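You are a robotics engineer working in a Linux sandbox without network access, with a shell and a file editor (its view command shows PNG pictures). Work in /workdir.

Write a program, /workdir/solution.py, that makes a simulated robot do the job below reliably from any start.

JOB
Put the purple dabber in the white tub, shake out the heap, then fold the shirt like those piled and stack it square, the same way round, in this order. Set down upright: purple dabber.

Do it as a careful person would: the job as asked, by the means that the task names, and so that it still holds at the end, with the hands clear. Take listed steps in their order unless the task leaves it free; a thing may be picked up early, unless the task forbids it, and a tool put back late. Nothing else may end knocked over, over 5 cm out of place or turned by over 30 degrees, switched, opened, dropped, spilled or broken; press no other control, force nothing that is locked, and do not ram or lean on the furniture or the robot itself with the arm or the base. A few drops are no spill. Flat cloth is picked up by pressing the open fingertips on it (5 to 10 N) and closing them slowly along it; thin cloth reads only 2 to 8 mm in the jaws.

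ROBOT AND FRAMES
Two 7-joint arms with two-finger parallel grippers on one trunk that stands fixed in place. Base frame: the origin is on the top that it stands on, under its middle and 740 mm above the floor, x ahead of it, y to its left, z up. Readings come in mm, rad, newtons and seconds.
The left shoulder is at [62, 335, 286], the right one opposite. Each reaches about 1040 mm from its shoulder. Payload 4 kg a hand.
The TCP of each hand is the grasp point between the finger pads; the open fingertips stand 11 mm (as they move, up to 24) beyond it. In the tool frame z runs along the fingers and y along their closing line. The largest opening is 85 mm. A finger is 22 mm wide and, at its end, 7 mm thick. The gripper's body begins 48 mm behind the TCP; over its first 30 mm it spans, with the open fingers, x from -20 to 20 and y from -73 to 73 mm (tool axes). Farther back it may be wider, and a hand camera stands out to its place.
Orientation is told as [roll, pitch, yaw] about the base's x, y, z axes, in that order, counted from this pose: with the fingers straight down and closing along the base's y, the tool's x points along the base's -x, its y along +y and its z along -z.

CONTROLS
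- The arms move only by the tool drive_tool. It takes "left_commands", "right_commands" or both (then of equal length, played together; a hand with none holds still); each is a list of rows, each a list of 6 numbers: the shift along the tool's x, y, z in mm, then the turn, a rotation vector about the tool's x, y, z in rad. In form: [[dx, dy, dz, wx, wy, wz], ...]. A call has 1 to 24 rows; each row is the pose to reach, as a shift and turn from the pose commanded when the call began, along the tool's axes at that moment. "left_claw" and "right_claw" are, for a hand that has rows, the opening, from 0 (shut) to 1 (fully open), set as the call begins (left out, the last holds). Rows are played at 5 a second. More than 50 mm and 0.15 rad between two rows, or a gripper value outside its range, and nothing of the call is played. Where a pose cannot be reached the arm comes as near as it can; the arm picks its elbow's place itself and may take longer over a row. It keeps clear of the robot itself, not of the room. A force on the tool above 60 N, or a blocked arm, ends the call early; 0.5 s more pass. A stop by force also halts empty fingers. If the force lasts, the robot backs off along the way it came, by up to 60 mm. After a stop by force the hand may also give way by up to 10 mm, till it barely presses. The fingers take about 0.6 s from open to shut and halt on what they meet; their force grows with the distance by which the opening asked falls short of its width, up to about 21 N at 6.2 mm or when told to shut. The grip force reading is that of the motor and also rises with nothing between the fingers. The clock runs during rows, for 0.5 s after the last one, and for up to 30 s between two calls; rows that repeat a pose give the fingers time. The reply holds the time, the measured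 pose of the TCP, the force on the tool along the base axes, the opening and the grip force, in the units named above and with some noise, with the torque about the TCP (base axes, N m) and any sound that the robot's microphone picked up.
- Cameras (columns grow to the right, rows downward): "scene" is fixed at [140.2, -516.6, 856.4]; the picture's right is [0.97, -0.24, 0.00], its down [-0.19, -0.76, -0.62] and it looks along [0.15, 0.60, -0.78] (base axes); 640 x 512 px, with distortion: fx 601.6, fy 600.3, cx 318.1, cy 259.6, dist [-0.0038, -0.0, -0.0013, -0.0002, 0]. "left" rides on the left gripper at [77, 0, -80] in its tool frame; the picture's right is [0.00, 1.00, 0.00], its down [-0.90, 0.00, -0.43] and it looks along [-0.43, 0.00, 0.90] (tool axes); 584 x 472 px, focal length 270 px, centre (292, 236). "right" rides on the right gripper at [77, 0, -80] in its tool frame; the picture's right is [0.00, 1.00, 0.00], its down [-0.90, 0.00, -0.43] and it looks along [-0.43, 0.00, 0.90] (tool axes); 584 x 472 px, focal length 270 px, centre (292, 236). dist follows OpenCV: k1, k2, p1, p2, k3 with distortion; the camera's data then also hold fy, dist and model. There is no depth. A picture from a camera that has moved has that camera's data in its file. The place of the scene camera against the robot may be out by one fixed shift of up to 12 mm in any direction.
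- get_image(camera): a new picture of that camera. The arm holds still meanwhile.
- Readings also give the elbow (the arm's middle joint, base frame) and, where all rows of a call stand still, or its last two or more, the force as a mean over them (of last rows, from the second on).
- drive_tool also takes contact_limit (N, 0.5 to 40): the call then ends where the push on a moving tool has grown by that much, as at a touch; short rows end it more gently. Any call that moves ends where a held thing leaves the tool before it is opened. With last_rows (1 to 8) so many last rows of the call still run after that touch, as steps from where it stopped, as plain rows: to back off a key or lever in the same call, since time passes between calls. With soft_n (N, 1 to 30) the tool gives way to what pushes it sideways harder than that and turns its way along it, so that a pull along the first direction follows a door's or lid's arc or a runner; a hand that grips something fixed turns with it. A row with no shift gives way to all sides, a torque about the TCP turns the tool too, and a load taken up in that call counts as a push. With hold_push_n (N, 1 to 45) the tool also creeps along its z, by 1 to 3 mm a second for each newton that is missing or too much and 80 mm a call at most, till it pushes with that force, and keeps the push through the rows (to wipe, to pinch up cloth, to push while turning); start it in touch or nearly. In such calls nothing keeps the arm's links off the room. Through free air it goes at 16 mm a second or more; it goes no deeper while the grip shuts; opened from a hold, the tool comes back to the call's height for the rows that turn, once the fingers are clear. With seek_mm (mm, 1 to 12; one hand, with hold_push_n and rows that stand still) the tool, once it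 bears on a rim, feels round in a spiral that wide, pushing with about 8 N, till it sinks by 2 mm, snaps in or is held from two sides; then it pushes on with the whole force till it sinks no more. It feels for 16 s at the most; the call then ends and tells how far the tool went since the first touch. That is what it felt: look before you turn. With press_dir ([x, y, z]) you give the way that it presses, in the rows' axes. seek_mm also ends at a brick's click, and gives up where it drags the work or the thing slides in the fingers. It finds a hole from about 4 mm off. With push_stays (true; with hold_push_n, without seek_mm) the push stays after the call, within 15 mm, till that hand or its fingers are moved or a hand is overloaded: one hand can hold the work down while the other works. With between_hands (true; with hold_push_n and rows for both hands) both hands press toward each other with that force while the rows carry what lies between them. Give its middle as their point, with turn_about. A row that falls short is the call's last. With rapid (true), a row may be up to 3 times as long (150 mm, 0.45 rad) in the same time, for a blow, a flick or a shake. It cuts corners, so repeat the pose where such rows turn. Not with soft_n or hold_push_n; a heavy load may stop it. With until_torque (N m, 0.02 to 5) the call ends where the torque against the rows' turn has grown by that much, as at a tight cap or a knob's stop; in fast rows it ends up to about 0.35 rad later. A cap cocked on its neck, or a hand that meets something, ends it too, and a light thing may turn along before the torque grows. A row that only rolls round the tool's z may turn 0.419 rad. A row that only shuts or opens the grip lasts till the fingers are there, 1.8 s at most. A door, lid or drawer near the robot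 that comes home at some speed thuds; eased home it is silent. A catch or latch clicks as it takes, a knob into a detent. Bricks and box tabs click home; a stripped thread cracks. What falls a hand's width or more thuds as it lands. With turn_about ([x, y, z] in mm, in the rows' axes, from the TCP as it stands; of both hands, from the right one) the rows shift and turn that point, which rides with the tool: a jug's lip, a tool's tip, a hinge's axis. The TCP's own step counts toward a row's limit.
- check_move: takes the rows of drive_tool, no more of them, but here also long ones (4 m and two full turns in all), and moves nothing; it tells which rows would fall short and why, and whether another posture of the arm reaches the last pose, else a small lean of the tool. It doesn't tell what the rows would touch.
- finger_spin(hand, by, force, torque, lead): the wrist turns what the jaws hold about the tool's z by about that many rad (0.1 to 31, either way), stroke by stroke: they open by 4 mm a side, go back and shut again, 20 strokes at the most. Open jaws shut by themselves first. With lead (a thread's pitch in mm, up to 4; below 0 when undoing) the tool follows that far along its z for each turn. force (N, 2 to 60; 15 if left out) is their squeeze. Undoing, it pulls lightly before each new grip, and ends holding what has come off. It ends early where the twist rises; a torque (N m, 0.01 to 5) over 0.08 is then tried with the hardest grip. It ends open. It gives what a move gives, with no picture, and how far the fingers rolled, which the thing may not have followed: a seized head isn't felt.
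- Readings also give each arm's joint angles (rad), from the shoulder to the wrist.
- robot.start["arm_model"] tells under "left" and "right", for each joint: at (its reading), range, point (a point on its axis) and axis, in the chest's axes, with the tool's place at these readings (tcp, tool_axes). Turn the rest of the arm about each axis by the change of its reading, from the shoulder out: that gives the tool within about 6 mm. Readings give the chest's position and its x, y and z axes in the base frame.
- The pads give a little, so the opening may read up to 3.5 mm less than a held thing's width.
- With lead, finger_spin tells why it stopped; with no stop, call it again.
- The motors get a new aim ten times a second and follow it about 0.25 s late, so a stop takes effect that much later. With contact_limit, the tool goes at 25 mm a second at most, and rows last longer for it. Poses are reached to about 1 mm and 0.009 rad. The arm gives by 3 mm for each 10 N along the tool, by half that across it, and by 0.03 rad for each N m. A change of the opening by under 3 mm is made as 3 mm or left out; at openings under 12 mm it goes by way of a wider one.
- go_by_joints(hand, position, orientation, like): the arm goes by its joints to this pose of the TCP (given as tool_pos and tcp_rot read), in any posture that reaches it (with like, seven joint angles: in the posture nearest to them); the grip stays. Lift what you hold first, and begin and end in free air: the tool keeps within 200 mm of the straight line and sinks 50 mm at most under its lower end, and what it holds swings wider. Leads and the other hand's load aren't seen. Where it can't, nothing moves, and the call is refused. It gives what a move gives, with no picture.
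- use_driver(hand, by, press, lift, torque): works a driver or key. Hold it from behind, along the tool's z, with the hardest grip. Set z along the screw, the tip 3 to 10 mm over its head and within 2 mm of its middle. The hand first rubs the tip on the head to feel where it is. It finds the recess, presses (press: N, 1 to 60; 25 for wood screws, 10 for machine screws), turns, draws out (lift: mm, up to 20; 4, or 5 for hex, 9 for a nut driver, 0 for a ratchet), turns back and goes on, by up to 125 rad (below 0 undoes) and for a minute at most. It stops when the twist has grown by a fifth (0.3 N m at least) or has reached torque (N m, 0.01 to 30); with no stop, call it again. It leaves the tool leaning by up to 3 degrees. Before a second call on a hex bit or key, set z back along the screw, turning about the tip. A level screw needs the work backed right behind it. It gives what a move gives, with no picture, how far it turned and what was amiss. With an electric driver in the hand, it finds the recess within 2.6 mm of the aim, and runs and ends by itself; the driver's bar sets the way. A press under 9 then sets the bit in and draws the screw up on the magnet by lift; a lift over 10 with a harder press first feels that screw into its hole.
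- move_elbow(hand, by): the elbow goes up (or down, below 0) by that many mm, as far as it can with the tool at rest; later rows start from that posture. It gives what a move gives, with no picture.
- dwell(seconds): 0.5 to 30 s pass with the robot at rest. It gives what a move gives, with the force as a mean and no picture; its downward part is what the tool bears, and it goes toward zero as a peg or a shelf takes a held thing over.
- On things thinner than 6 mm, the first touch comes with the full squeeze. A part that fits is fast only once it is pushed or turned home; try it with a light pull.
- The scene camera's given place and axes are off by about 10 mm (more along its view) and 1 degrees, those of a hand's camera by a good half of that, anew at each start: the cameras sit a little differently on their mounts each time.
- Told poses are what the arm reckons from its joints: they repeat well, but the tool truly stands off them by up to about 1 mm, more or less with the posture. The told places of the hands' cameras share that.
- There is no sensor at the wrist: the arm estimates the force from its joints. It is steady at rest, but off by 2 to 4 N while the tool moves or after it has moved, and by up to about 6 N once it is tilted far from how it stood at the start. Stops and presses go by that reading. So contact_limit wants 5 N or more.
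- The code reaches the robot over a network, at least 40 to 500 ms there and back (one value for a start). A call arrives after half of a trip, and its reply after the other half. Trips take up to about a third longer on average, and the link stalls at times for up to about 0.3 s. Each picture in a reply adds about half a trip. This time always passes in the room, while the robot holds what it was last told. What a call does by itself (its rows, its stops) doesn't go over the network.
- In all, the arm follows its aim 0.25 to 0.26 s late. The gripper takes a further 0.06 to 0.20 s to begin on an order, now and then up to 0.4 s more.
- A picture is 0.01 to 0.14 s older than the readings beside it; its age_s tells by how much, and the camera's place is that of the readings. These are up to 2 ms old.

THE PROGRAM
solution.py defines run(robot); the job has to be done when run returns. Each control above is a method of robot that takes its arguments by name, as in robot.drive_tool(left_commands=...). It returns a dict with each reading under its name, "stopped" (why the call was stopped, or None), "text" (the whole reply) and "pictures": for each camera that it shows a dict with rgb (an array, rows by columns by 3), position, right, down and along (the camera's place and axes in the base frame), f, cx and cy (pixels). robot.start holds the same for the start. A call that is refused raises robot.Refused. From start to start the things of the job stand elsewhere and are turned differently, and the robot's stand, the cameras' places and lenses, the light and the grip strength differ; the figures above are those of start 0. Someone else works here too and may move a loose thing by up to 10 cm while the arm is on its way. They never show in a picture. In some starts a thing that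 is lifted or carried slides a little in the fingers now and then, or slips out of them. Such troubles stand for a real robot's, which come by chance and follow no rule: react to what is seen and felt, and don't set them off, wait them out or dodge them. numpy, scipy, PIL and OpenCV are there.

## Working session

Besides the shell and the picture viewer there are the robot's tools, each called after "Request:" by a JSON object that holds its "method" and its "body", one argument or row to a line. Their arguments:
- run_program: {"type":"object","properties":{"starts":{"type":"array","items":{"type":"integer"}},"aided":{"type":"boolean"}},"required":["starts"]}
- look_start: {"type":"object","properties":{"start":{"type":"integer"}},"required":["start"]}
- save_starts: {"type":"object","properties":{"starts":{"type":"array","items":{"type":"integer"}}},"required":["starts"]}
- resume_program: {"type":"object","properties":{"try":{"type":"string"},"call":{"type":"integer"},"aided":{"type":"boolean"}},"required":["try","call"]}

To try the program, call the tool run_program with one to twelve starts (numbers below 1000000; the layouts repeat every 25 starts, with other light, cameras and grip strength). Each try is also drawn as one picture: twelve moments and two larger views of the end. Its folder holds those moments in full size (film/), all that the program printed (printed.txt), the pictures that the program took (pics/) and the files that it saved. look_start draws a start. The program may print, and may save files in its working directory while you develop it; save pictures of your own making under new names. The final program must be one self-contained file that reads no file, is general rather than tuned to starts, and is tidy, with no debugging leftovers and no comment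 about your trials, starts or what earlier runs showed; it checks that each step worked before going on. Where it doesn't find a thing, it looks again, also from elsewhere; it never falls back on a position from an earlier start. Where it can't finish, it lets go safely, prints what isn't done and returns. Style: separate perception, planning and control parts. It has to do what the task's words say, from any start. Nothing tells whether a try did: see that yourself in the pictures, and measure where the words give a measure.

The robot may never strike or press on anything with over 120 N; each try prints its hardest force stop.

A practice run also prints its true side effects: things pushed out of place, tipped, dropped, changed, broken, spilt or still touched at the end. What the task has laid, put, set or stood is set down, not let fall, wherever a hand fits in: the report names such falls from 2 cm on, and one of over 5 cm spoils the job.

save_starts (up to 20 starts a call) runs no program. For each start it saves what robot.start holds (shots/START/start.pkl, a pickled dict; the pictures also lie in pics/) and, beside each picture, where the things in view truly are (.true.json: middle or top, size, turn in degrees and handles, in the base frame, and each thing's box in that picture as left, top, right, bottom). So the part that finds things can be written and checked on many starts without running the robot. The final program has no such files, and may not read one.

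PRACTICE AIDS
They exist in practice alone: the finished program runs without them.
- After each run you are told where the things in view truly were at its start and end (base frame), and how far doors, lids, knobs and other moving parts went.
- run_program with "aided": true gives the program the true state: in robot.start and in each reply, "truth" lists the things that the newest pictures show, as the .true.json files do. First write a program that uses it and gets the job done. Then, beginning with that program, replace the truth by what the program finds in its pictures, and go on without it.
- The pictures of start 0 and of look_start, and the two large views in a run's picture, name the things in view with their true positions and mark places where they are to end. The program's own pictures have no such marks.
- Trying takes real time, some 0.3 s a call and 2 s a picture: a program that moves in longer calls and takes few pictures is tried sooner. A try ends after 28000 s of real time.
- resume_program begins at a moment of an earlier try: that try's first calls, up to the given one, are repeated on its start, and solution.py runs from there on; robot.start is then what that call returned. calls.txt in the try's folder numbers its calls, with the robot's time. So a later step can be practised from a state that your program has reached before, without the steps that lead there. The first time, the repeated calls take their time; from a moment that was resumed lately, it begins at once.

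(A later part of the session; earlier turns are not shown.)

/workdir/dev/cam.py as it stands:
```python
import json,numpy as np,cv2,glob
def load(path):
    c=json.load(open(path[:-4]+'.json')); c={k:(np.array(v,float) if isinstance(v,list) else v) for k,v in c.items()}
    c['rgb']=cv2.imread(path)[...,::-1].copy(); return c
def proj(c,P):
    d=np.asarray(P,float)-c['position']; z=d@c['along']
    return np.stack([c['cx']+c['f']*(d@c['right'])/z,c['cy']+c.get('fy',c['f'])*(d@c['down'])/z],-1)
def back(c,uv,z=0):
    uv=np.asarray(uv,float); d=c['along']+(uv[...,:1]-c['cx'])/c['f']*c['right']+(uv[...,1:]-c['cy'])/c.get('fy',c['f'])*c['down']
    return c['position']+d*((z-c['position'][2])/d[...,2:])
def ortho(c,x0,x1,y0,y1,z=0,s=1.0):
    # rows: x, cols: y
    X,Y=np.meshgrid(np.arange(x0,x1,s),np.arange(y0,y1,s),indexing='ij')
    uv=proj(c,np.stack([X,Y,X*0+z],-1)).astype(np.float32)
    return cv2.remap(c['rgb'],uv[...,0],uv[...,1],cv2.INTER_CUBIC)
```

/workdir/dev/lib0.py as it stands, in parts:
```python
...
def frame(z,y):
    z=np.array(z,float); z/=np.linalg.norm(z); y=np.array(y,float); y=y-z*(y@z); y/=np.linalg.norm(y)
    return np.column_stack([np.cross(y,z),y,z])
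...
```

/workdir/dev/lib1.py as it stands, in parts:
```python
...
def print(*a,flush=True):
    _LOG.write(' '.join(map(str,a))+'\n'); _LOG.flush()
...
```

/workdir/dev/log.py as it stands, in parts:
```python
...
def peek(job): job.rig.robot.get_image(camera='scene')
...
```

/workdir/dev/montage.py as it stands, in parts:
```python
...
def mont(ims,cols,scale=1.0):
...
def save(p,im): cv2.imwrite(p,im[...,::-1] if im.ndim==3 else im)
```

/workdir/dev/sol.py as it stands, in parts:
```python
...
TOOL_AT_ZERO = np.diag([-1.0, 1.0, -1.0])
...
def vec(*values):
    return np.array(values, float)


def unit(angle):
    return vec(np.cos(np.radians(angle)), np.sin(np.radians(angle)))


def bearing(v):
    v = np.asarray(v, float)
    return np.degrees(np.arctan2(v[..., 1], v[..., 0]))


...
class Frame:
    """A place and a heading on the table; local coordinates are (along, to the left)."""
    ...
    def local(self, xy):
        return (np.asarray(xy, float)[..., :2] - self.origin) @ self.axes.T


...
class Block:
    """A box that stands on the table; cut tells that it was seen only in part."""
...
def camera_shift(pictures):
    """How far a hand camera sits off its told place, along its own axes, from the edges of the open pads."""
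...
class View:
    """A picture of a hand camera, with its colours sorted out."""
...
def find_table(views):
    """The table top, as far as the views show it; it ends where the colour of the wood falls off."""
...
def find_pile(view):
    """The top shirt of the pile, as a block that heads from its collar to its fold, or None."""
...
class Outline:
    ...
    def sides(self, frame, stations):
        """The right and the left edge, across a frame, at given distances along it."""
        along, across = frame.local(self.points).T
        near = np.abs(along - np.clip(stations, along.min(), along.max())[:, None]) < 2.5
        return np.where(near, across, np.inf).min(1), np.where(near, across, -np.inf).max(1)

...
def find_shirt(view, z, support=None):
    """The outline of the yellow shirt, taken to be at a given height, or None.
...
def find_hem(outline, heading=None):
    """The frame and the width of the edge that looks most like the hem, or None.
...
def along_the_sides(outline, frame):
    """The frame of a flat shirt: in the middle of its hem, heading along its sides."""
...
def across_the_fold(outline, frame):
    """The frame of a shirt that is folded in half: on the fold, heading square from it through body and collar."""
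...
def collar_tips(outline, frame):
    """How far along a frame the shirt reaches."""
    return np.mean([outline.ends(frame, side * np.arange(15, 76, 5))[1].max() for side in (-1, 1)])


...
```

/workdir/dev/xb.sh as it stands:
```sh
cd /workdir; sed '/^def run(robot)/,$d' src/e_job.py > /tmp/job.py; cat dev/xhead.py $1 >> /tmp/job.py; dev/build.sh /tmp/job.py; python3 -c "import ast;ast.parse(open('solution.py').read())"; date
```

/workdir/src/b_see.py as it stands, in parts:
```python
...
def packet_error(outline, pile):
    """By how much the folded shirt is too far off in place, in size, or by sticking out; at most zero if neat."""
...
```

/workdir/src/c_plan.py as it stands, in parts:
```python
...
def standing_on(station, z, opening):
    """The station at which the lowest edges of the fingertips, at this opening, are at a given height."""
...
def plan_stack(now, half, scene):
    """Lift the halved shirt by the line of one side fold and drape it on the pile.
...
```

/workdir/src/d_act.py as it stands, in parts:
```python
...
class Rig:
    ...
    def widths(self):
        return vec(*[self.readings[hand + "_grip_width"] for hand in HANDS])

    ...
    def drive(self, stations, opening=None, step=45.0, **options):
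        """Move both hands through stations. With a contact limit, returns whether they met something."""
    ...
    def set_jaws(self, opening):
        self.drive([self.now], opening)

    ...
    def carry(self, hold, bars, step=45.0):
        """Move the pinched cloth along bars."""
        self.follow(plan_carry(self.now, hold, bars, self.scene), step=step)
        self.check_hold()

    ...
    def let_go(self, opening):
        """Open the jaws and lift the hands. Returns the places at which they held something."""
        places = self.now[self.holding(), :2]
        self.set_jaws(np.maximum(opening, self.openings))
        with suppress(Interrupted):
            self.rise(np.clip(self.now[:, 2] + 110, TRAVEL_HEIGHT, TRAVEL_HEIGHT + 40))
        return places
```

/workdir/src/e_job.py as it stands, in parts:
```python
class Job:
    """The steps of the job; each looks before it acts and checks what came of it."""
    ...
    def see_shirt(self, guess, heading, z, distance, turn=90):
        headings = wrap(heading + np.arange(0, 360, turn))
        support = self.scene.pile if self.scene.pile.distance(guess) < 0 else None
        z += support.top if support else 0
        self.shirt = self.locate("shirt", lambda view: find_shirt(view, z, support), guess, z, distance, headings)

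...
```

View /workdir/runs/040_start181/film.png

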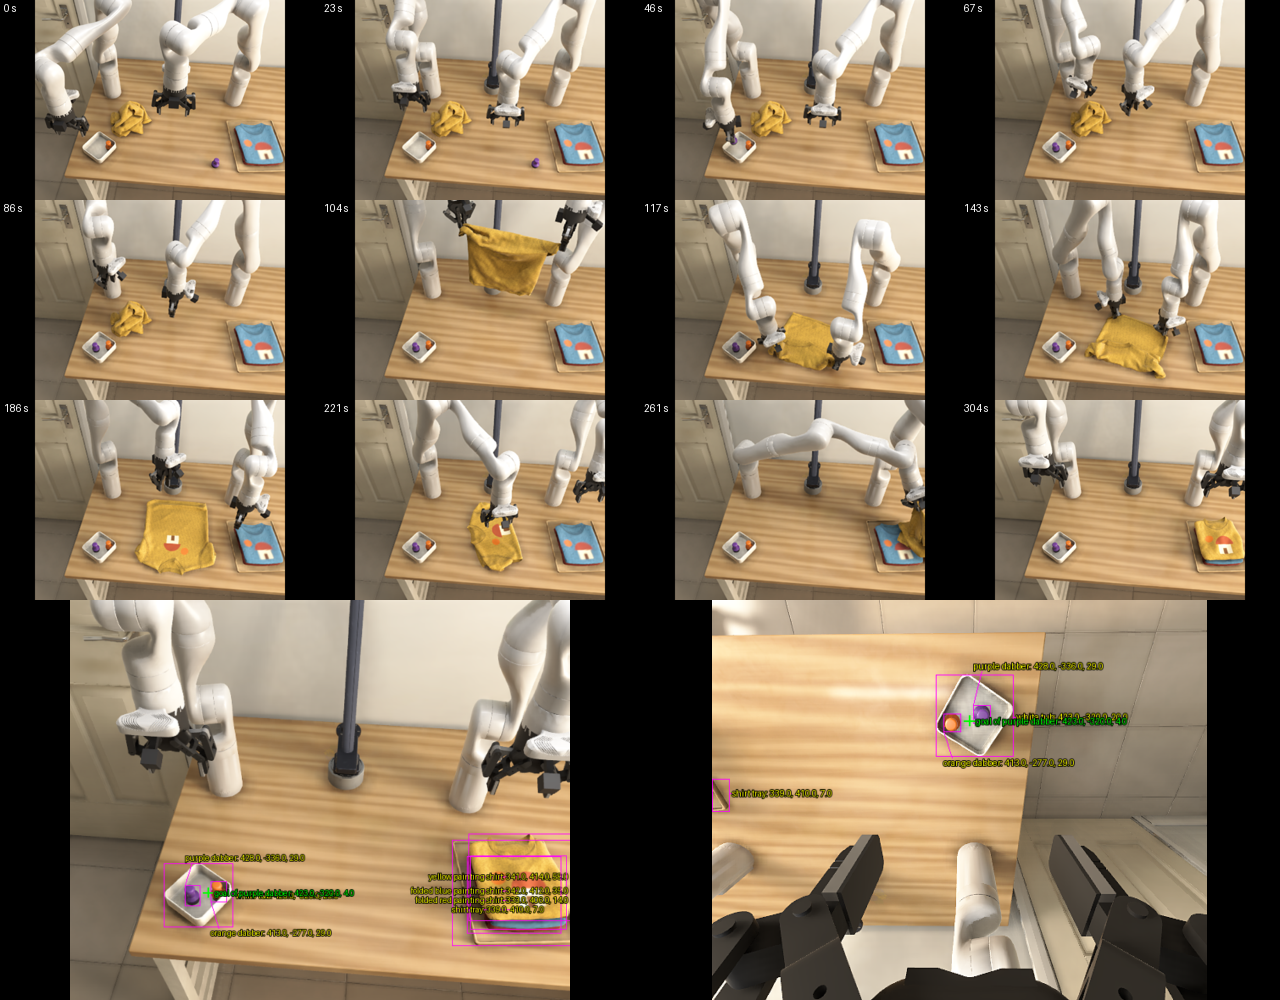

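```bash
cd /workdir && cp solution.py final_v7.py && cat > dev/fin2.py <<'E'
"""fin2.py RUN 'start:x,y,yaw' ... : the last look at the pile, rectified about the true place of the top piled shirt"""
import sys,glob,json
from cam import *; from montage import *
import sol
ims=[]
for a in sys.argv[2:]:
    s,p=a.split(':'); x,y,yaw=map(float,p.split(',')); h=yaw-90
    d=f'/workdir/runs/{sys.argv[1]}_start{s}'
    fs=sorted(glob.glob(d+'/pics/*_left.png')+glob.glob(d+'/pics/*_right.png'),key=lambda f:int(f.split('/')[-1].split('_')[0]))
    def off(f):
        c=load(f); return np.linalg.norm(proj(c,[x,y,60])-(292,165))
    f=min(fs[-3:],key=off); c=load(f); hand=f.split('_')[-1][:-4]
    pads=[load(g) for g in fs if g.endswith(hand+'.png') and not g.split('/')[-1].startswith('000')][:3]
    sh=sol.camera_shift(pads); v=sol.View(c,sh,[]); c['position']=v.place
    pile=sol.Block(sol.Frame(sol.vec(x,y),h),(229,189),46); o=sol.find_shirt(v,61,pile); half=np.array(pile.size)/2
    ends=np.array(o.ends(pile.frame,np.linspace(-.8,.8,15)*half[1])); sides=np.array(o.sides(pile.frame,np.linspace(-.8,.8,15)*half[0]))
    E=np.array([np.percentile(e*g,75) for pr in(ends,sides) for e,g in zip(pr,(-1,1))]).reshape(2,2); P=pile.frame.local(o.points)
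    print(s,'size',E.sum(1).round(),'edges beyond pile',(E-half[:,None]).ravel().round(),'sticks out',(np.c_[-P.min(0),P.max(0)]-E).ravel().round())
    sc=0.6; R=190
    im=ortho(c,int(x)-R,int(x)+R,int(y)-R,int(y)+R,60,sc).copy()
    n=im.shape[0]; M=cv2.getRotationMatrix2D((n/2,n/2),-h,1); im=cv2.warpAffine(im,M,(n,n))
    for g,col in ((0,(0,0,255)),(25,(255,0,0))):
        cv2.rectangle(im,(int(n/2-(94.5+g)/sc),int(n/2-(114.5+g)/sc)),(int(n/2+(94.5+g)/sc),int(n/2+(114.5+g)/sc)),col,1)
    ims.append(lab(im,s))
save('/workdir/viz/t.png',mont(ims,min(len(ims),4),0.65))
E
cd dev; python3 fin2.py 040 175:301,432,107 176:372,306,90 177:321,409,103 178:385,396,88 179:348,-67,117 180:319,387,89 181:342,412,96 182:283,483,80 183:292,460,83 184:316,422,98 185:334,129,96 186:327,307,77
cd ..; cat > solution.py <<'E'
def run(robot):
    print(robot.start["text"][:1500])
E
```

```text
175 size [225. 197.] edges beyond pile [-10.   6.   3.   6.] sticks out [7. 3. 1. 3.]
176 size [229. 197.] edges beyond pile [-8.  7. -1.  9.] sticks out [7. 2. 1. 0.]
177 size [223. 199.] edges beyond pile [-1. -6.  7.  3.] sticks out [8. 1. 3. 2.]
178 size [225. 199.] edges beyond pile [-0. -3.  6.  4.] sticks out [9. 1. 3. 1.]
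179 size [223. 185.] edges beyond pile [ -3.  -2.   9. -13.] sticks out [5. 2. 2. 1.]
180 size [227. 193.] edges beyond pile [-0. -1.  3.  1.] sticks out [7. 1. 1. 3.]
181 size [217. 194.] edges beyond pile [-3. -9.  7. -2.] sticks out [8. 2. 1. 5.]
182 size [223. 210.] edges beyond pile [-5. -0.  5. 15.] sticks out [7. 1. 2. 1.]
183 size [227. 206.] edges beyond pile [ 4. -6.  9.  8.] sticks out [5. 2. 4. 1.]
184 size [227. 208.] edges beyond pile [-5.  3.  6. 12.] sticks out [7. 3. 1. 1.]
185 size [221. 186.] edges beyond pile [-6. -2. -7.  4.] sticks out [7. 1. 1. 1.]
186 size [221. 191.] edges beyond pile [-13.   4.  -6.   8.] sticks out [6. 1. 0. 1.]
```

View /workdir/viz/t.png

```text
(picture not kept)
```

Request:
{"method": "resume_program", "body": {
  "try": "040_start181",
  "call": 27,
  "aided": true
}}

```text
start 181: the program ran to its end; ended at 71 s after 0 calls; force stops 1, the hardest at 60 N; side effects: paint shirt is still touched; picture: runs/041_start181/film.png
truly, at the start (base frame, mm): purple dabber middle [460.0, 211.0, 25.0], turned 72.0 degrees; dabber tub top [423.0, -320.0, 4.0], turned 58.0 degrees; yellow painting shirt middle [252.0, -206.0, 32.0], its own corners (two of the hem, then the upper outer ends) [[285.0, -169.0, 1.0], [259.0, -230.0, 1.0], [237.0, -293.0, 1.0], [237.0, -135.0, 1.0]], the middle of its top edge [244.0, -247.0, 34.0], 19% lying open; white tub middle [423.0, -320.0, 20.0], turned 58.0 degrees; orange dabber middle [413.0, -277.0, 29.0], turned 58.0 degrees
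truly, at the end (base frame, mm): purple dabber middle [428.0, -336.0, 29.0], turned 41.0 degrees; dabber tub top [423.0, -320.0, 4.0], turned 58.0 degrees; yellow painting shirt middle [252.0, -206.0, 30.0], its own corners (two of the hem, then the upper outer ends) [[285.0, -169.0, 1.0], [259.0, -230.0, 1.0], [237.0, -293.0, 1.0], [237.0, -135.0, 1.0]], the middle of its top edge [246.0, -247.0, 31.0], 19% lying open; orange dabber middle [413.0, -277.0, 29.0], turned 58.0 degrees; white tub middle [423.0, -320.0, 20.0], turned 58.0 degrees
clock: 71.0
left_tool_pos: [239.1, -109.1, 23.3]
left_tcp_rot: [0.004, -0.002, -1.738]
left_force: [-1.3, 1.3, 0.3]
left_wrist_torque: [-0.3, -0.01, -0.07]
left_grip_width: 42.4
left_gripper_force: 0.7
left_joint angles: [1.206, 0.764, 0.037, 1.761, -0.044, 0.614, -2.548]
left_elbow: [168.8, 60.1, 588.9]
right_tool_pos: [226.7, -292.8, 24.5]
right_tcp_rot: [0.0, -0.335, -2.579]
right_force: [-1.5, -0.5, 1.1]
right_wrist_torque: [-0.04, -0.09, 0.12]
right_grip_width: 42.4
right_gripper_force: 0.1
right_joint angles: [0.295, 0.616, -0.065, 2.44, 0.26, 0.429, -0.045]
right_elbow: [294.0, -264.7, 629.9]
left joints allow a turn about the tool's z of: [6.283, -1.222]
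right joints allow a turn about the tool's z of: [3.491, -4.538]
chest position: [0.0, -0.1, 285.9]
chest axes: [[1.0, 0.0, 0.0], [0.0, 1.0, 0.0], [0.0, 0.0, 1.0]]
stops so far: 1, the hardest at 60 N
stopped in row 3 (right hand): the force on the tool passed its limit at 60 N (the readings are from after the stop); the commanded pose is now the measured one
```

```bash
cd /workdir && cp final_v7.py solution.py && md5sum solution.py; ls runs | tail -3; cat runs/041*/printed.txt
```

```text
63930370d90a775110303b6a167e8566  solution.py
040_start185
040_start186
041_start181
clock: 71.0
left_tool_pos: [239.1, -109.1, 23.3]
left_tcp_rot: [0.004, -0.002, -1.738]
left_force: [-1.3, 1.3, 0.3]
left_wrist_torque: [-0.3, -0.01, -0.07]
left_grip_width: 42.4
left_gripper_force: 0.7
left_joint angles: [1.206, 0.764, 0.037, 1.761, -0.044, 0.614, -2.548]
left_elbow: [168.8, 60.1, 588.9]
right_tool_pos: [226.7, -292.8, 24.5]
right_tcp_rot: [0.0, -0.335, -2.579]
right_force: [-1.5, -0.5, 1.1]
right_wrist_torque: [-0.04, -0.09, 0.12]
right_grip_width: 42.4
right_gripper_force: 0.1
right_joint angles: [0.295, 0.616, -0.065, 2.44, 0.26, 0.429, -0.045]
right_elbow: [294.0, -264.7, 629.9]
left joints allow a turn about the tool's z of: [6.283, -1.222]
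right joints allow a turn about the tool's z of: [3.491, -4.538]
chest position: [0.0, -0.1, 285.9]
chest axes: [[1.0, 0.0, 0.0], [0.0, 1.0, 0.0], [0.0, 0.0, 1.0]]
stops so far: 1, the hardest at 60 N
stopped in row 3 (right hand): the force on the tool passed its limit at 60 N (the readings are from after the stop); the commanded pose is now the measured one
```

```bash
cd /workdir/dev && ls ../runs/040_start181/pics | grep png | tr '\n' ' '; echo; ls ../runs/040_start182/pics | grep png | tr '\n' ' '; echo; grep get_image ../runs/040_start182/calls.txt | tr '\n' ' '; cat > g6.py <<'E'
import glob
from cam import *; from montage import *
from sol import *
key=lambda f:int(f.split('/')[-1].split('_')[0])
fs=sorted((f for f in glob.glob('../runs/040_start181/pics/*.png') if key(f)),key=key)
ims=[]
for f in fs[7:9]:
    c=load(f); im=cv2.resize(c['rgb'],None,fx=2,fy=2)
    for p,r in(([226.7,-292.8,24.5],[0,-0.335,-2.579]),([239.1,-109.1,23.3],[0,0,-1.738])):
        A=Rotation.from_euler('xyz',r).as_matrix()@TOOL_AT_ZERO
        for s in(-1,1):
            q=np.array([[x,s*y,21] for x,y in((-11,21),(11,21),(11,28),(-11,28))])@A.T+p
            cv2.polylines(im,[np.int32(2*proj(c,q))],True,(255,0,0),1)
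    ims.append(np.ascontiguousarray(im[:600,184:984]))
save('/workdir/viz/t.png',mont(ims,2))
fs=sorted((f for f in glob.glob('../runs/040_start182/pics/*.png') if key(f)),key=key)
save('/workdir/viz/s.png',mont([lab(np.ascontiguousarray(load(f)['rgb'][:300,92:492]),f.split('/')[-1]) for f in fs[7:]],5))
E
python3 g6.py
```

```text
000_left.png 000_right.png 000_scene.png 005_left.png 006_right.png 010_right.png 014_right.png 016_right.png 023_right.png 029_right.png 032_right.png 043_right.png 072_left.png 092_right.png 114_left.png 117_left.png 142_left.png 146_right.png 
000_left.png 000_right.png 000_scene.png 005_left.png 006_right.png 010_left.png 013_right.png 018_right.png 022_left.png 028_left.png 036_right.png 040_left.png 067_left.png 090_right.png 113_left.png 117_left.png 139_left.png 142_left.png 164_right.png 195_left.png 212_right.png 232_left.png 254_left.png 278_left.png 281_right.png 301_left.png 304_right.png 
3 15.7 s get_image 4 16.5 s get_image 7 22.8 s get_image 10 27.8 s get_image 13 33.6 s get_image 16 40.1 s get_image 21 51.4 s get_image 27 64.2 s get_image 30 69.5 s get_image 51 114.8 s get_image 69 156.7 s get_image 88 211.1 s get_image 92 219.5 s get_image 110 271.6 s get_image 113 274.6 s get_image 132 318.5 s get_image 161 367.4 s get_image 176 408.1 s get_image 194 449.2 s get_image 214 495.5 s get_image 236 561.6 s get_image 239 569.1 s get_image 257 615.3 s get_image 260 620.0 s get_image 
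```

View /workdir/viz/t.png

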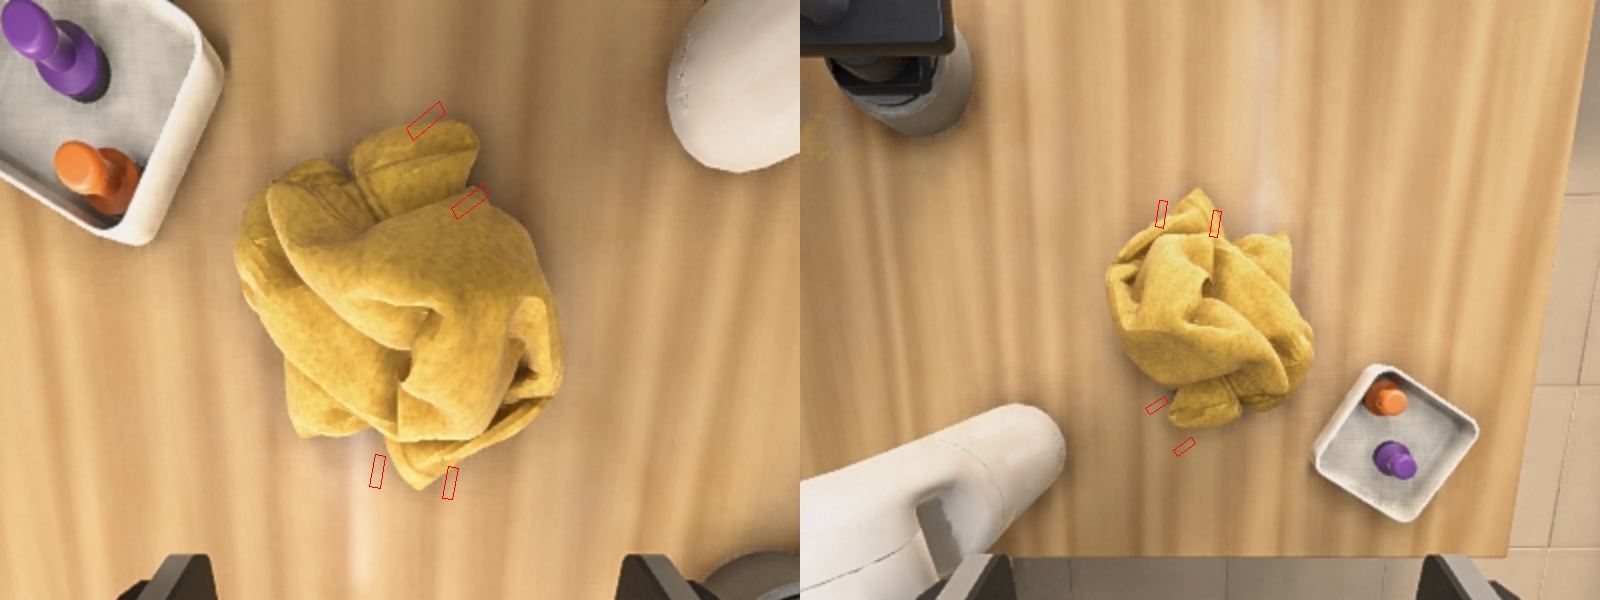

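View /workdir/viz/s.png

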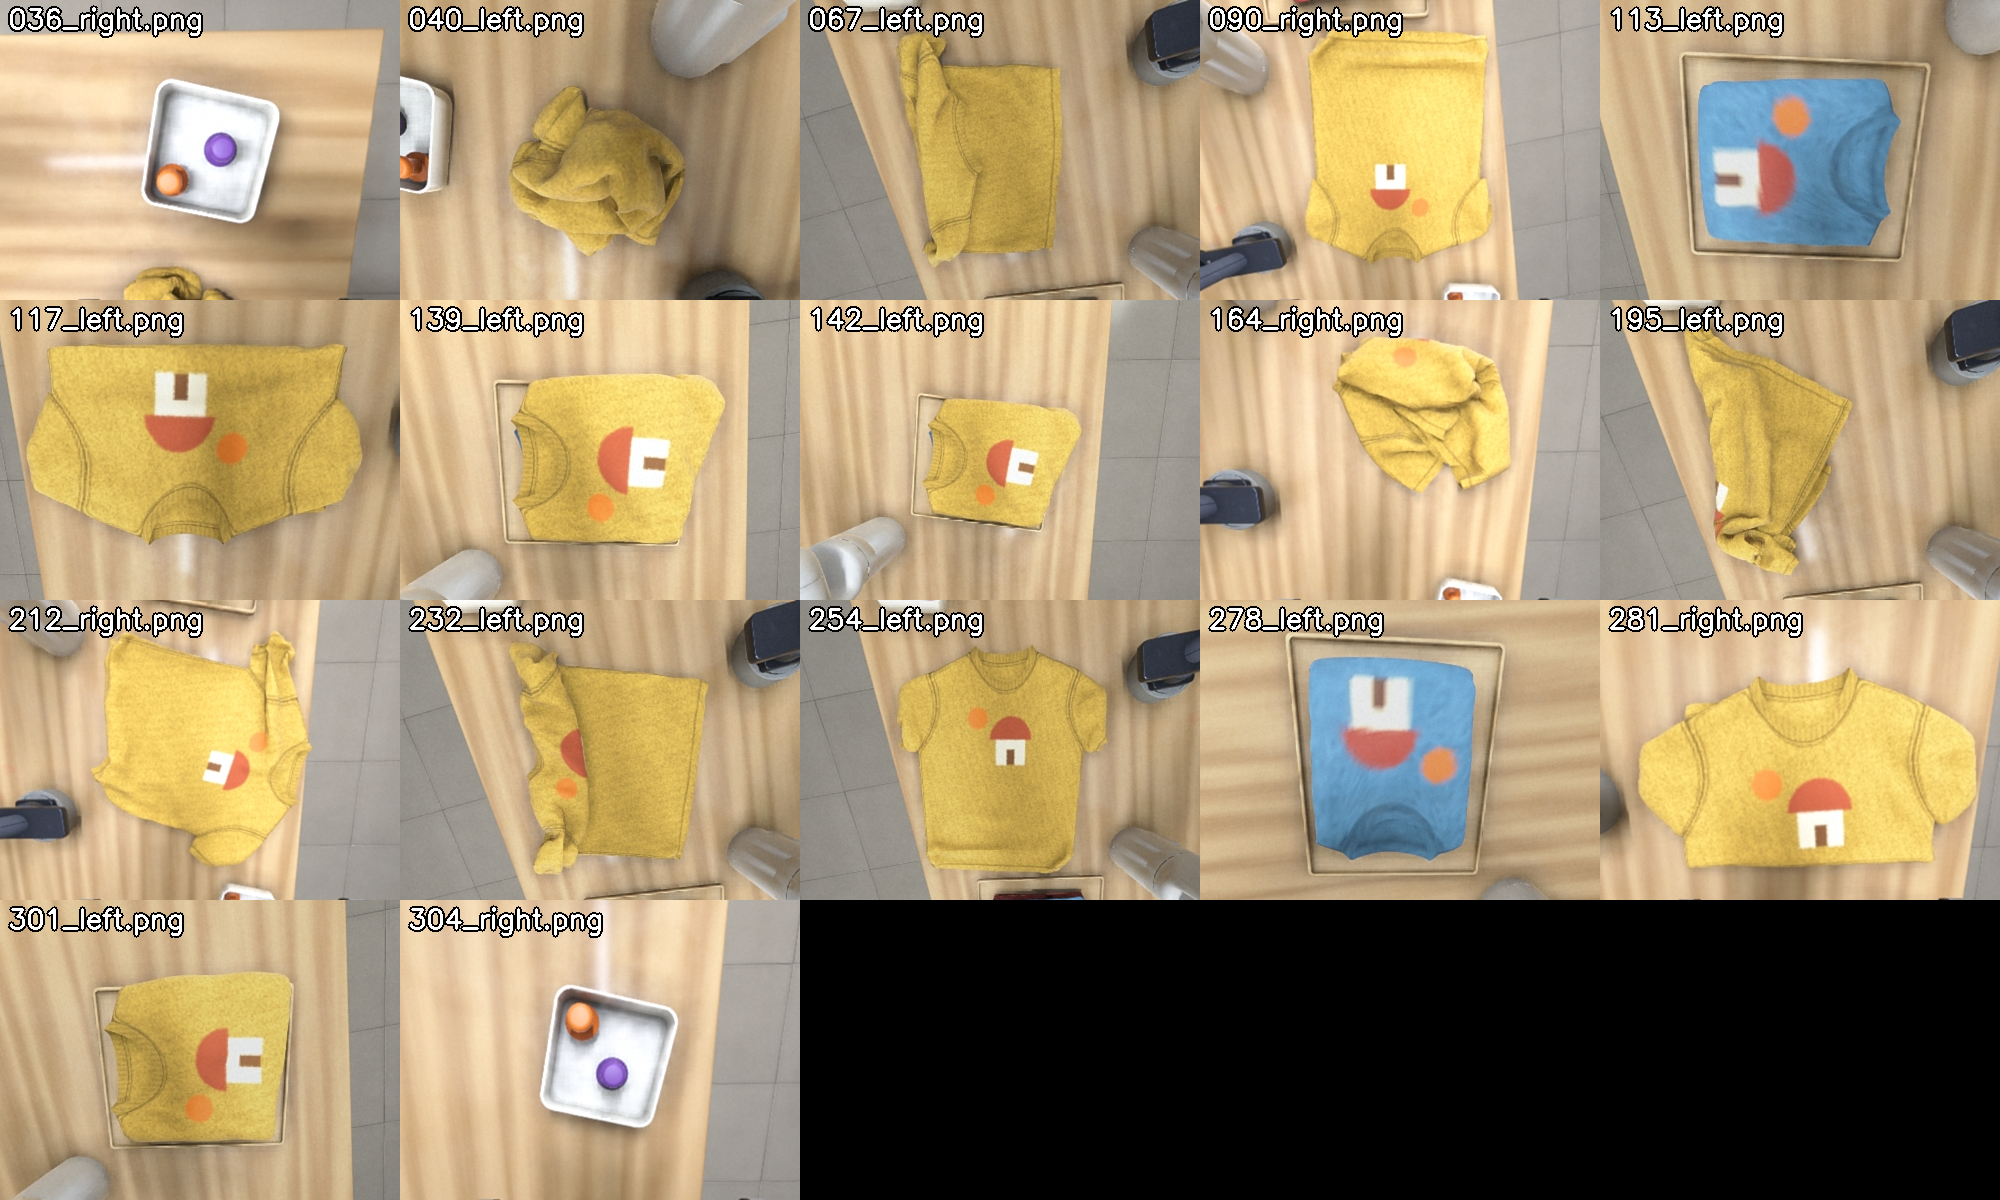

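```bash
cd /workdir/dev && cat > g7.py <<'E'
import glob,re,numpy as np
pat=re.compile(r'#(\d+) (\S+) t=.*?L\(([^)]*)\) w([\d.]+) F\(([^)]*)\).*?R\(([^)]*)\) w([\d.]+) F\(([^)]*)\)')
for d in sorted(glob.glob('/workdir/runs/03[0-9]_start*')):
    seq=[]; fr=None; ends=None
    for l in open(d+'/log.txt',errors='ignore'):
        m=pat.match(l)
        if l.startswith('frame') and not seq: fr=np.array([float(x) for x in re.findall(r'-?\d+\.?\d*',l.replace('float64',''))[:3]])
        if m and re.search(r'(set_jaws<pinch<stack|carry<stack)',m[2]): seq.append(m)
        if l.startswith('trouble'): seq=[]
        if l.startswith('packet_error') and seq:
            u=np.array([np.cos(np.radians(fr[2])),np.sin(np.radians(fr[2]))]); m0=seq[0]
            al=[(np.array(m0[i].split(),float)[:2]-fr[:2])@u for i in(3,6)]; o=np.argsort(al)
            W=np.array([[float(m[4]),float(m[7])] for m in seq])[:,o]
            span=lambda m:np.linalg.norm(np.array(m[3].split(),float)[:2]-np.array(m[6].split(),float)[:2])
            print(d.split('/')[-1].replace('_start',' ').ljust(8),'err %4.0f'%float(l.split()[1]),'fold hand','LR'[o[0]],'fold w',W[[0,1,-1],0],'collar w',W[[0,1,-1],1],'Fz',[m0[i].split()[2] for i in np.array((5,8))[o]],'span %.0f %.0f'%(span(m0),span(seq[-1])), '<<<' if 0<float(l.split()[1])<12 else '')
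            seq=[]
E
python3 g7.py; grep -h "force stops" -r ../runs/*/printed.txt | head -2
```

```text
030 1    err   -1 fold hand R fold w [6.4 5.2 4.8] collar w [7.6 7.2 6.4] Fz ['17', '12'] span 159 163 
030 13   err   11 fold hand R fold w [6.8 4.8 4.4] collar w [3.6 3.6 3.6] Fz ['10', '14'] span 155 154 <<<
030 16   err   -9 fold hand L fold w [4.4 4.  3.6] collar w [6.  6.  5.2] Fz ['10', '11'] span 158 163 
030 2    err  -10 fold hand L fold w [4.4 4.4 4. ] collar w [6.4 6.  4.8] Fz ['11', '11'] span 158 163 
030 5    err   -9 fold hand R fold w [6.5 5.1 4.8] collar w [6.5 6.5 6.1] Fz ['15', '10'] span 161 160 
030 7    err   -8 fold hand R fold w [7.2 3.6 3.2] collar w [6.8 4.7 4.3] Fz ['16', '14'] span 158 153 
031 104  err   -7 fold hand L fold w [6.  5.7 5.1] collar w [4.5 4.5 3.9] Fz ['14', '8'] span 146 146 
031 107  err   -2 fold hand R fold w [4.8 4.5 3.6] collar w [6.3 6.  5.1] Fz ['15', '12'] span 142 138 
031 109  err   -3 fold hand L fold w [7.1 6.9 6.4] collar w [8.5 7.1 6.9] Fz ['12', '14'] span 146 148 
031 110  err   -5 fold hand L fold w [6.1 4.8 4. ] collar w [6.7 6.1 4.8] Fz ['10', '17'] span 152 152 
031 112  err   -6 fold hand R fold w [5.2 4.8 4.3] collar w [6.4 6.  4.3] Fz ['13', '10'] span 148 145 
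031 113  err   -4 fold hand R fold w [6.8 6.5 4.4] collar w [6.8 6.5 6. ] Fz ['14', '15'] span 143 141 
031 114  err   -7 fold hand R fold w [6.8 5.6 5.2] collar w [6.8 6.  5.2] Fz ['8', '13'] span 150 147 
031 116  err   -7 fold hand L fold w [5.9 5.3 4.8] collar w [7.7 6.4 6.4] Fz ['11', '7'] span 148 151 
031 120  err   -6 fold hand R fold w [8.  6.8 4.8] collar w [6.  5.2 5.2] Fz ['17', '12'] span 145 139 
031 121  err   -6 fold hand R fold w [6.8 4.8 4.4] collar w [6.8 6.4 6. ] Fz ['12', '14'] span 146 148 
031 122  err   -7 fold hand L fold w [4.7 4.3 4. ] collar w [4.3 4.3 4. ] Fz ['14', '10'] span 145 148 
031 123  err   -3 fold hand L fold w [4.7 4.3 3.9] collar w [8.2 7.4 6.6] Fz ['12', '12'] span 149 153 
032 100  err  -11 fold hand L fold w [6.8 5.6 4.4] collar w [6.8 6.4 6.4] Fz ['14', '12'] span 147 151 
032 100  err   -5 fold hand L fold w [7.2 4.  3.6] collar w [8.  7.2 6.8] Fz ['12', '10'] span 149 151 
032 101  err   -9 fold hand R fold w [4.8 4.8 4.4] collar w [4.4 4.4 4.1] Fz ['10', '10'] span 149 142 
032 101  err   -3 fold hand R fold w [6.1 4.8 4.1] collar w [4.8 4.8 4.4] Fz ['15', '13'] span 149 151 
032 102  err  -11 fold hand L fold w [6.4 6.  4.8] collar w [6.9 6.4 4.8] Fz ['10', '9'] span 149 152 
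032 102  err   -7 fold hand L fold w [6.  5.6 5.2] collar w [7.6 7.1 6.9] Fz ['7', '13'] span 153 154 
032 103  err   -7 fold hand L fold w [4.4 4.1 3.7] collar w [6.3 5.9 5.5] Fz ['12', '10'] span 147 151 
032 105  err   -7 fold hand R fold w [4.8 4.8 4.4] collar w [6.8 6.8 6.5] Fz ['12', '7'] span 146 138 
032 105  err   -2 fold hand R fold w [7.1 6.8 4.4] collar w [6.  5.6 5.3] Fz ['10', '12'] span 143 139 
032 106  err   -8 fold hand L fold w [6.8 6.1 5.1] collar w [6.8 6.5 5.5] Fz ['13', '13'] span 147 153 
032 108  err   -5 fold hand R fold w [6.8 6.5 5.5] collar w [7.2 6.  4.8] Fz ['12', '10'] span 144 141 
032 108  err   -6 fold hand R fold w [6.8 6.  4.3] collar w [6.5 4.8 4.8] Fz ['12', '11'] span 141 139 
032 111  err   -7 fold hand R fold w [6.1 6.1 4.9] collar w [5.7 5.3 5.3] Fz ['11', '13'] span 145 142 
032 111  err   -6 fold hand R fold w [4.9 4.6 4.2] collar w [5.7 5.7 4.6] Fz ['15', '14'] span 147 144 
032 117  err   -9 fold hand L fold w [5.6 5.2 4.8] collar w [4.8 4.4 4.4] Fz ['11', '9'] span 147 152 
032 118  err   -0 fold hand R fold w [6.  5.2 4.4] collar w [5.6 5.2 5.2] Fz ['14', '14'] span 142 140 
032 118  err   -7 fold hand R fold w [5.2 5.2 4.4] collar w [7.2 6.8 6.4] Fz ['15', '10'] span 144 141 
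032 119  err   -9 fold hand L fold w [6.  4.3 3.6] collar w [6.7 6.7 6. ] Fz ['15', '11'] span 146 153 
032 119  err  -11 fold hand L fold w [5.3 4.3 3.6] collar w [6.5 4.8 4.8] Fz ['13', '11'] span 144 152 
036 162  err    7 fold hand R fold w [6.  4.8 4.3] collar w [4.8 4.  4. ] Fz ['14', '11'] span 149 142 <<<
036 162  err   -8 fold hand R fold w [6.8 4.8 4.3] collar w [6.8 4.8 4.3] Fz ['14', '9'] span 146 142 
036 163  err   -8 fold hand R fold w [4.5 4.5 3.8] collar w [7.7 6.6 6.6] Fz ['12', '18'] span 143 141 
036 164  err  -10 fold hand R fold w [4.3 4.  4. ] collar w [4.  3.6 3.6] Fz ['11', '14'] span 149 144 
036 165  err   -7 fold hand L fold w [7.2 6.5 4.6] collar w [6.5 4.9 4.6] Fz ['12', '9'] span 147 151 
036 166  err   -8 fold hand L fold w [4.8 4.  3.5] collar w [7.2 6.1 4.8] Fz ['11', '14'] span 146 153 
036 167  err   -8 fold hand L fold w [4.2 3.4 3. ] collar w [6.1 6.1 5.3] Fz ['12', '9'] span 146 152 
036 168  err   -3 fold hand R fold w [6.4 6.1 4.8] collar w [6.4 5.1 5.1] Fz ['12', '11'] span 143 138 
036 169  err   -6 fold hand L fold w [4.8 4.4 4.4] collar w [8.4 7.6 6.8] Fz ['12', '9'] span 146 149 
036 170  err   -6 fold hand R fold w [4.9 3.4 3. ] collar w [6.8 6.5 4.9] Fz ['18', '12'] span 143 140 
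036 171  err   -9 fold hand R fold w [7.6 6.3 5.9] collar w [7.6 6.3 5.9] Fz ['13', '12'] span 147 150 
036 173  err   -1 fold hand L fold w [5. 5. 4.] collar w [7.3 7.3 6.3] Fz ['13', '13'] span 150 152 
036 174  err   -7 fold hand L fold w [4.8 4.8 4.5] collar w [6.1 6.1 5.1] Fz ['12', '9'] span 146 148 
038 123  err  -10 fold hand L fold w [3.9 3.5 3.5] collar w [5.1 5.1 5.1] Fz ['-0', '-1'] span 154 157 
038 135  err   -6 fold hand R fold w [6.3 5.9 5.5] collar w [5.9 4.8 4.4] Fz ['12', '9'] span 149 153 
038 138  err    1 fold hand R fold w [3.2 3.2 2.7] collar w [6.5 6.5 5.3] Fz ['13', '14'] span 141 143 <<<
038 138  err   -3 fold hand R fold w [4.4 4.1 3.6] collar w [6.8 6.5 6. ] Fz ['8', '16'] span 144 145 
038 139  err   12 fold hand R fold w [4.3 4.1 4.1] collar w [4.3 4.3 4.3] Fz ['-2', '-1'] span 151 145 
038 141  err   -6 fold hand L fold w [6.9 6.4 6.4] collar w [6. 6. 6.] Fz ['-2', '-1'] span 144 144 
038 142  err   -8 fold hand L fold w [3.6 3.6 3.6] collar w [6. 6. 6.] Fz ['2', '-1'] span 149 154 
038 143  err   -5 fold hand R fold w [3.6 3.6 3.6] collar w [6. 6. 6.] Fz ['1', '-1'] span 145 141 
038 149  err   -5 fold hand L fold w [2.5 2.5 2.5] collar w [6.5 6.5 6. ] Fz ['-3', '1'] span 153 153 
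039 137  err  -10 fold hand R fold w [5.9 5.3 5. ] collar w [7.6 6.9 5.9] Fz ['8', '10'] span 147 140 
039 138  err   -5 fold hand R fold w [6.  4.4 3.6] collar w [6.5 6.5 6. ] Fz ['10', '18'] span 143 142 
039 139  err   49 fold hand R fold w [6.5 6.5 4.3] collar w [6.7 6.5 6.5] Fz ['9', '13'] span 146 144 
039 141  err   -8 fold hand L fold w [6.9 5.6 5.2] collar w [7.6 6.4 4.8] Fz ['14', '12'] span 148 150 
039 149  err   -8 fold hand L fold w [6.  4.8 4.5] collar w [6.5 6.  6. ] Fz ['10', '13'] span 146 155 
```

```bash
cd /workdir/dev && sed -n 86,112p ../runs/040_start182/calls.txt; cat > g8.py <<'E'
import glob
from cam import load
from sol import *
key=lambda f:int(f.split('/')[-1].split('_')[0])
fs=sorted((f for f in glob.glob('../runs/040_start182/pics/*.png') if key(f)),key=key); P=lambda n:load([f for f in fs if key(f)==n][0])
sh=camera_shift([P(n) for n in(5,10,22,28)]); shr=camera_shift([P(n) for n in(6,13,18,36)]); print(sh,shr)
print(find_table([View(P(5),sh,[]),View(P(6),shr,[])]))
print(find_pile(View(P(113),sh,[])))
o=find_shirt(View(P(90),shr,[]),3); h=find_hem(o)[0]; f=along_the_sides(o,h); print('flat',f,collar_tips(o,f))
o=find_shirt(View(P(254),sh,[]),3); h=find_hem(o)[0]; f=along_the_sides(o,h); print('flat2',f,collar_tips(o,f))
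o=find_shirt(View(P(117),sh,[]),12); print(o.place,o.roof,bearing(o.place-o.roof))
for hd in (0,90,180,-90): 
    f=across_the_fold(o,Frame(o.place-110*unit(hd),hd)); print(hd,f,collar_tips(o,f),f.local(o.roof))
E
python3 g8.py
```

```text
86 209.9 s drive_tool
87 211.0 s move_elbow
88 211.1 s get_image
89 214.2 s go_by_joints
90 217.4 s drive_tool
91 219.4 s drive_tool
92 219.5 s get_image
93 224.0 s go_by_joints
94 228.0 s drive_tool
95 231.4 s drive_tool
96 232.6 s drive_tool
97 238.2 s drive_tool
98 241.4 s drive_tool
99 244.5 s drive_tool
100 247.4 s drive_tool
101 250.9 s drive_tool
102 254.5 s drive_tool
103 256.8 s move_elbow
104 258.4 s drive_tool
105 259.8 s drive_tool
106 264.3 s drive_tool
107 267.5 s drive_tool
108 269.5 s drive_tool
109 271.5 s drive_tool
110 271.6 s get_image
111 272.7 s drive_tool
112 274.5 s drive_tool
[ 1.5 -8.4  5.7] [-6.6  0.3 13.2]
Block(frame=Frame(origin=array([  0., 246.]), heading=0), size=(np.float64(1032.0), np.float64(1292.0)), top=0, cut=False)
Block(frame=Frame(origin=array([287.37417603, 478.04336548]), heading=-6.8373565673828125), size=(227.71865844726562, 188.9407196044922), top=46.0, cut=False)
flat Frame(origin=array([343.11170722, 333.31752111]), heading=np.float64(259.82223640300685)) 431.26362804250493Traceback (most recent call last):
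  File "/workdir/dev/g8.py", line 10, in <module>
    o=find_shirt(View(P(254),sh,[]),3); h=find_hem(o)[0]; f=along_the_sides(o,h); print('flat2',f,collar_tips(o,f))
                                          ~~~~~~~~~~~^^^
TypeError: 'NoneType' object is not subscriptable
```

```bash
cd /workdir/dev && sed -i '/flat2/d' g8.py && python3 g8.py | tail -5
```

```text
[297.9749412  28.6535174] [315.62759075   3.82236293] 125.40929977052859
0 Frame(origin=array([125.38853499,  25.27590241]), heading=np.float64(-5.101787176834465)) 362.82063577834265 [191.39314804  -4.45146927]
90 Frame(origin=array([301.86479365, -84.88158676]), heading=np.float64(89.74306226548866)) 227.79516224656308 [ 88.76477559 -13.36487522]
180 Frame(origin=array([468.04340543,  26.32217904]), heading=np.float64(182.24795429663283)) 368.351595743968 [153.18105708  16.50412199]
-90 Frame(origin=array([275.76066791, 127.53341566]), heading=np.float64(-84.01513568252437)) 217.56832774485594 [127.19351656  26.75080276]
```

```bash
cd /workdir && cat > dev/x9.py <<'E'


def run(robot):
    job = Job(robot); rig, scene = job.rig, job.scene
    scene.table = Block(Frame(vec(0, 246), 0), (1032, 1292), 0)
    scene.tub = Block(Frame(vec(396, -224), 78), (115, 115), 40)
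    scene.pile = pile = Block(Frame(vec(287.4, 478.0), -6.84), (227.7, 188.9), 46)
    half = Frame(vec(301.9, -84.9), 89.74)
    fold = plan_stack(rig.now, half, scene)
    down = standing_on(fold.station, 1, 40)
    print('measured', rig.now, 'planned', down, 'widths', rig.widths().tolist())
    rig.now, rig.openings = down, np.zeros(2)
    rig.set_jaws(40)
    rig.drive([standing_on(fold.station, 1 + h, 40) for h in (15, -1.5)], 40)
    rig.set_jaws(0); print('again', rig.widths().tolist(), rig.readings['left_force'], rig.readings['right_force'])
    rig.carry(fold.hold, fold.way[:5], step=38); print('lifted', rig.widths().tolist()); peek(job)
    rig.carry(fold.hold, fold.way[4:], step=25)
    rig.let_go(47); job.pat(fold.place)
    job.see_shirt(pile.place, pile.frame.heading, 15, 370)
    print('error', packet_error(job.shirt, pile))
E
bash dev/xb.sh dev/x9.py
```

```text
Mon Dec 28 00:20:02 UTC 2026
```

Request:
{"method": "resume_program", "body": {
  "try": "040_start182",
  "call": 97,
  "aided": true
}}

```text
start 182: the program ran to its end; ended at 279 s after 17 calls; force stops 0; side effects: none; picture: runs/042_start182/film.png
truly, at the start (base frame, mm): purple dabber middle [359.0, 256.0, 25.0], turned 73.0 degrees; dabber tub top [396.0, -224.0, 4.0], turned 78.0 degrees; yellow painting shirt middle [165.0, -171.0, 32.0], its own corners (two of the hem, then the upper outer ends) [[169.0, -123.0, 1.0], [184.0, -187.0, 1.0], [204.0, -251.0, 1.0], [110.0, -123.0, 1.0]], the middle of its top edge [183.0, -209.0, 34.0], 19% lying open; orange dabber middle [373.0, -187.0, 29.0], turned 78.0 degrees; white tub middle [396.0, -224.0, 20.0], turned 78.0 degrees
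truly, at the end (base frame, mm): purple dabber middle [402.0, -237.0, 29.0], turned 41.0 degrees; dabber tub top [396.0, -224.0, 4.0], turned 78.0 degrees; yellow painting shirt middle [300.0, 477.0, 56.0], its own corners (two of the hem, then the upper outer ends) [[212.0, 473.0, 47.0], [226.0, 523.0, 47.0], [307.0, 466.0, 50.0], [273.0, 500.0, 53.0]], the middle of its top edge [182.0, 489.0, 47.0], 31% lying open; folded blue painting shirt middle [283.0, 477.0, 35.0], turned 82.0 degrees; orange dabber middle [373.0, -187.0, 29.0], turned 78.0 degrees; folded red painting shirt middle [277.0, 484.0, 14.0], turned 81.0 degrees; shirt tray middle [280.0, 476.0, 7.0], turned 82.0 degrees; white tub middle [396.0, -224.0, 20.0], turned 78.0 degrees
measured [[208.  76.   5.  90.   0.   5.]
 [209. -60.   5. -91.  -0.  -7.]] planned [[208.  77.  -1.  90.   0.   5.]
 [208. -64.  -0. -90.   0.  -7.]] widths [4.0, 6.1]
again [7.2, 6.8] [-3.6, 0.4, 16.5] [0.3, 0.3, 14.9]
lifted [6.1, 6.1]
error -2.500340563679117
```

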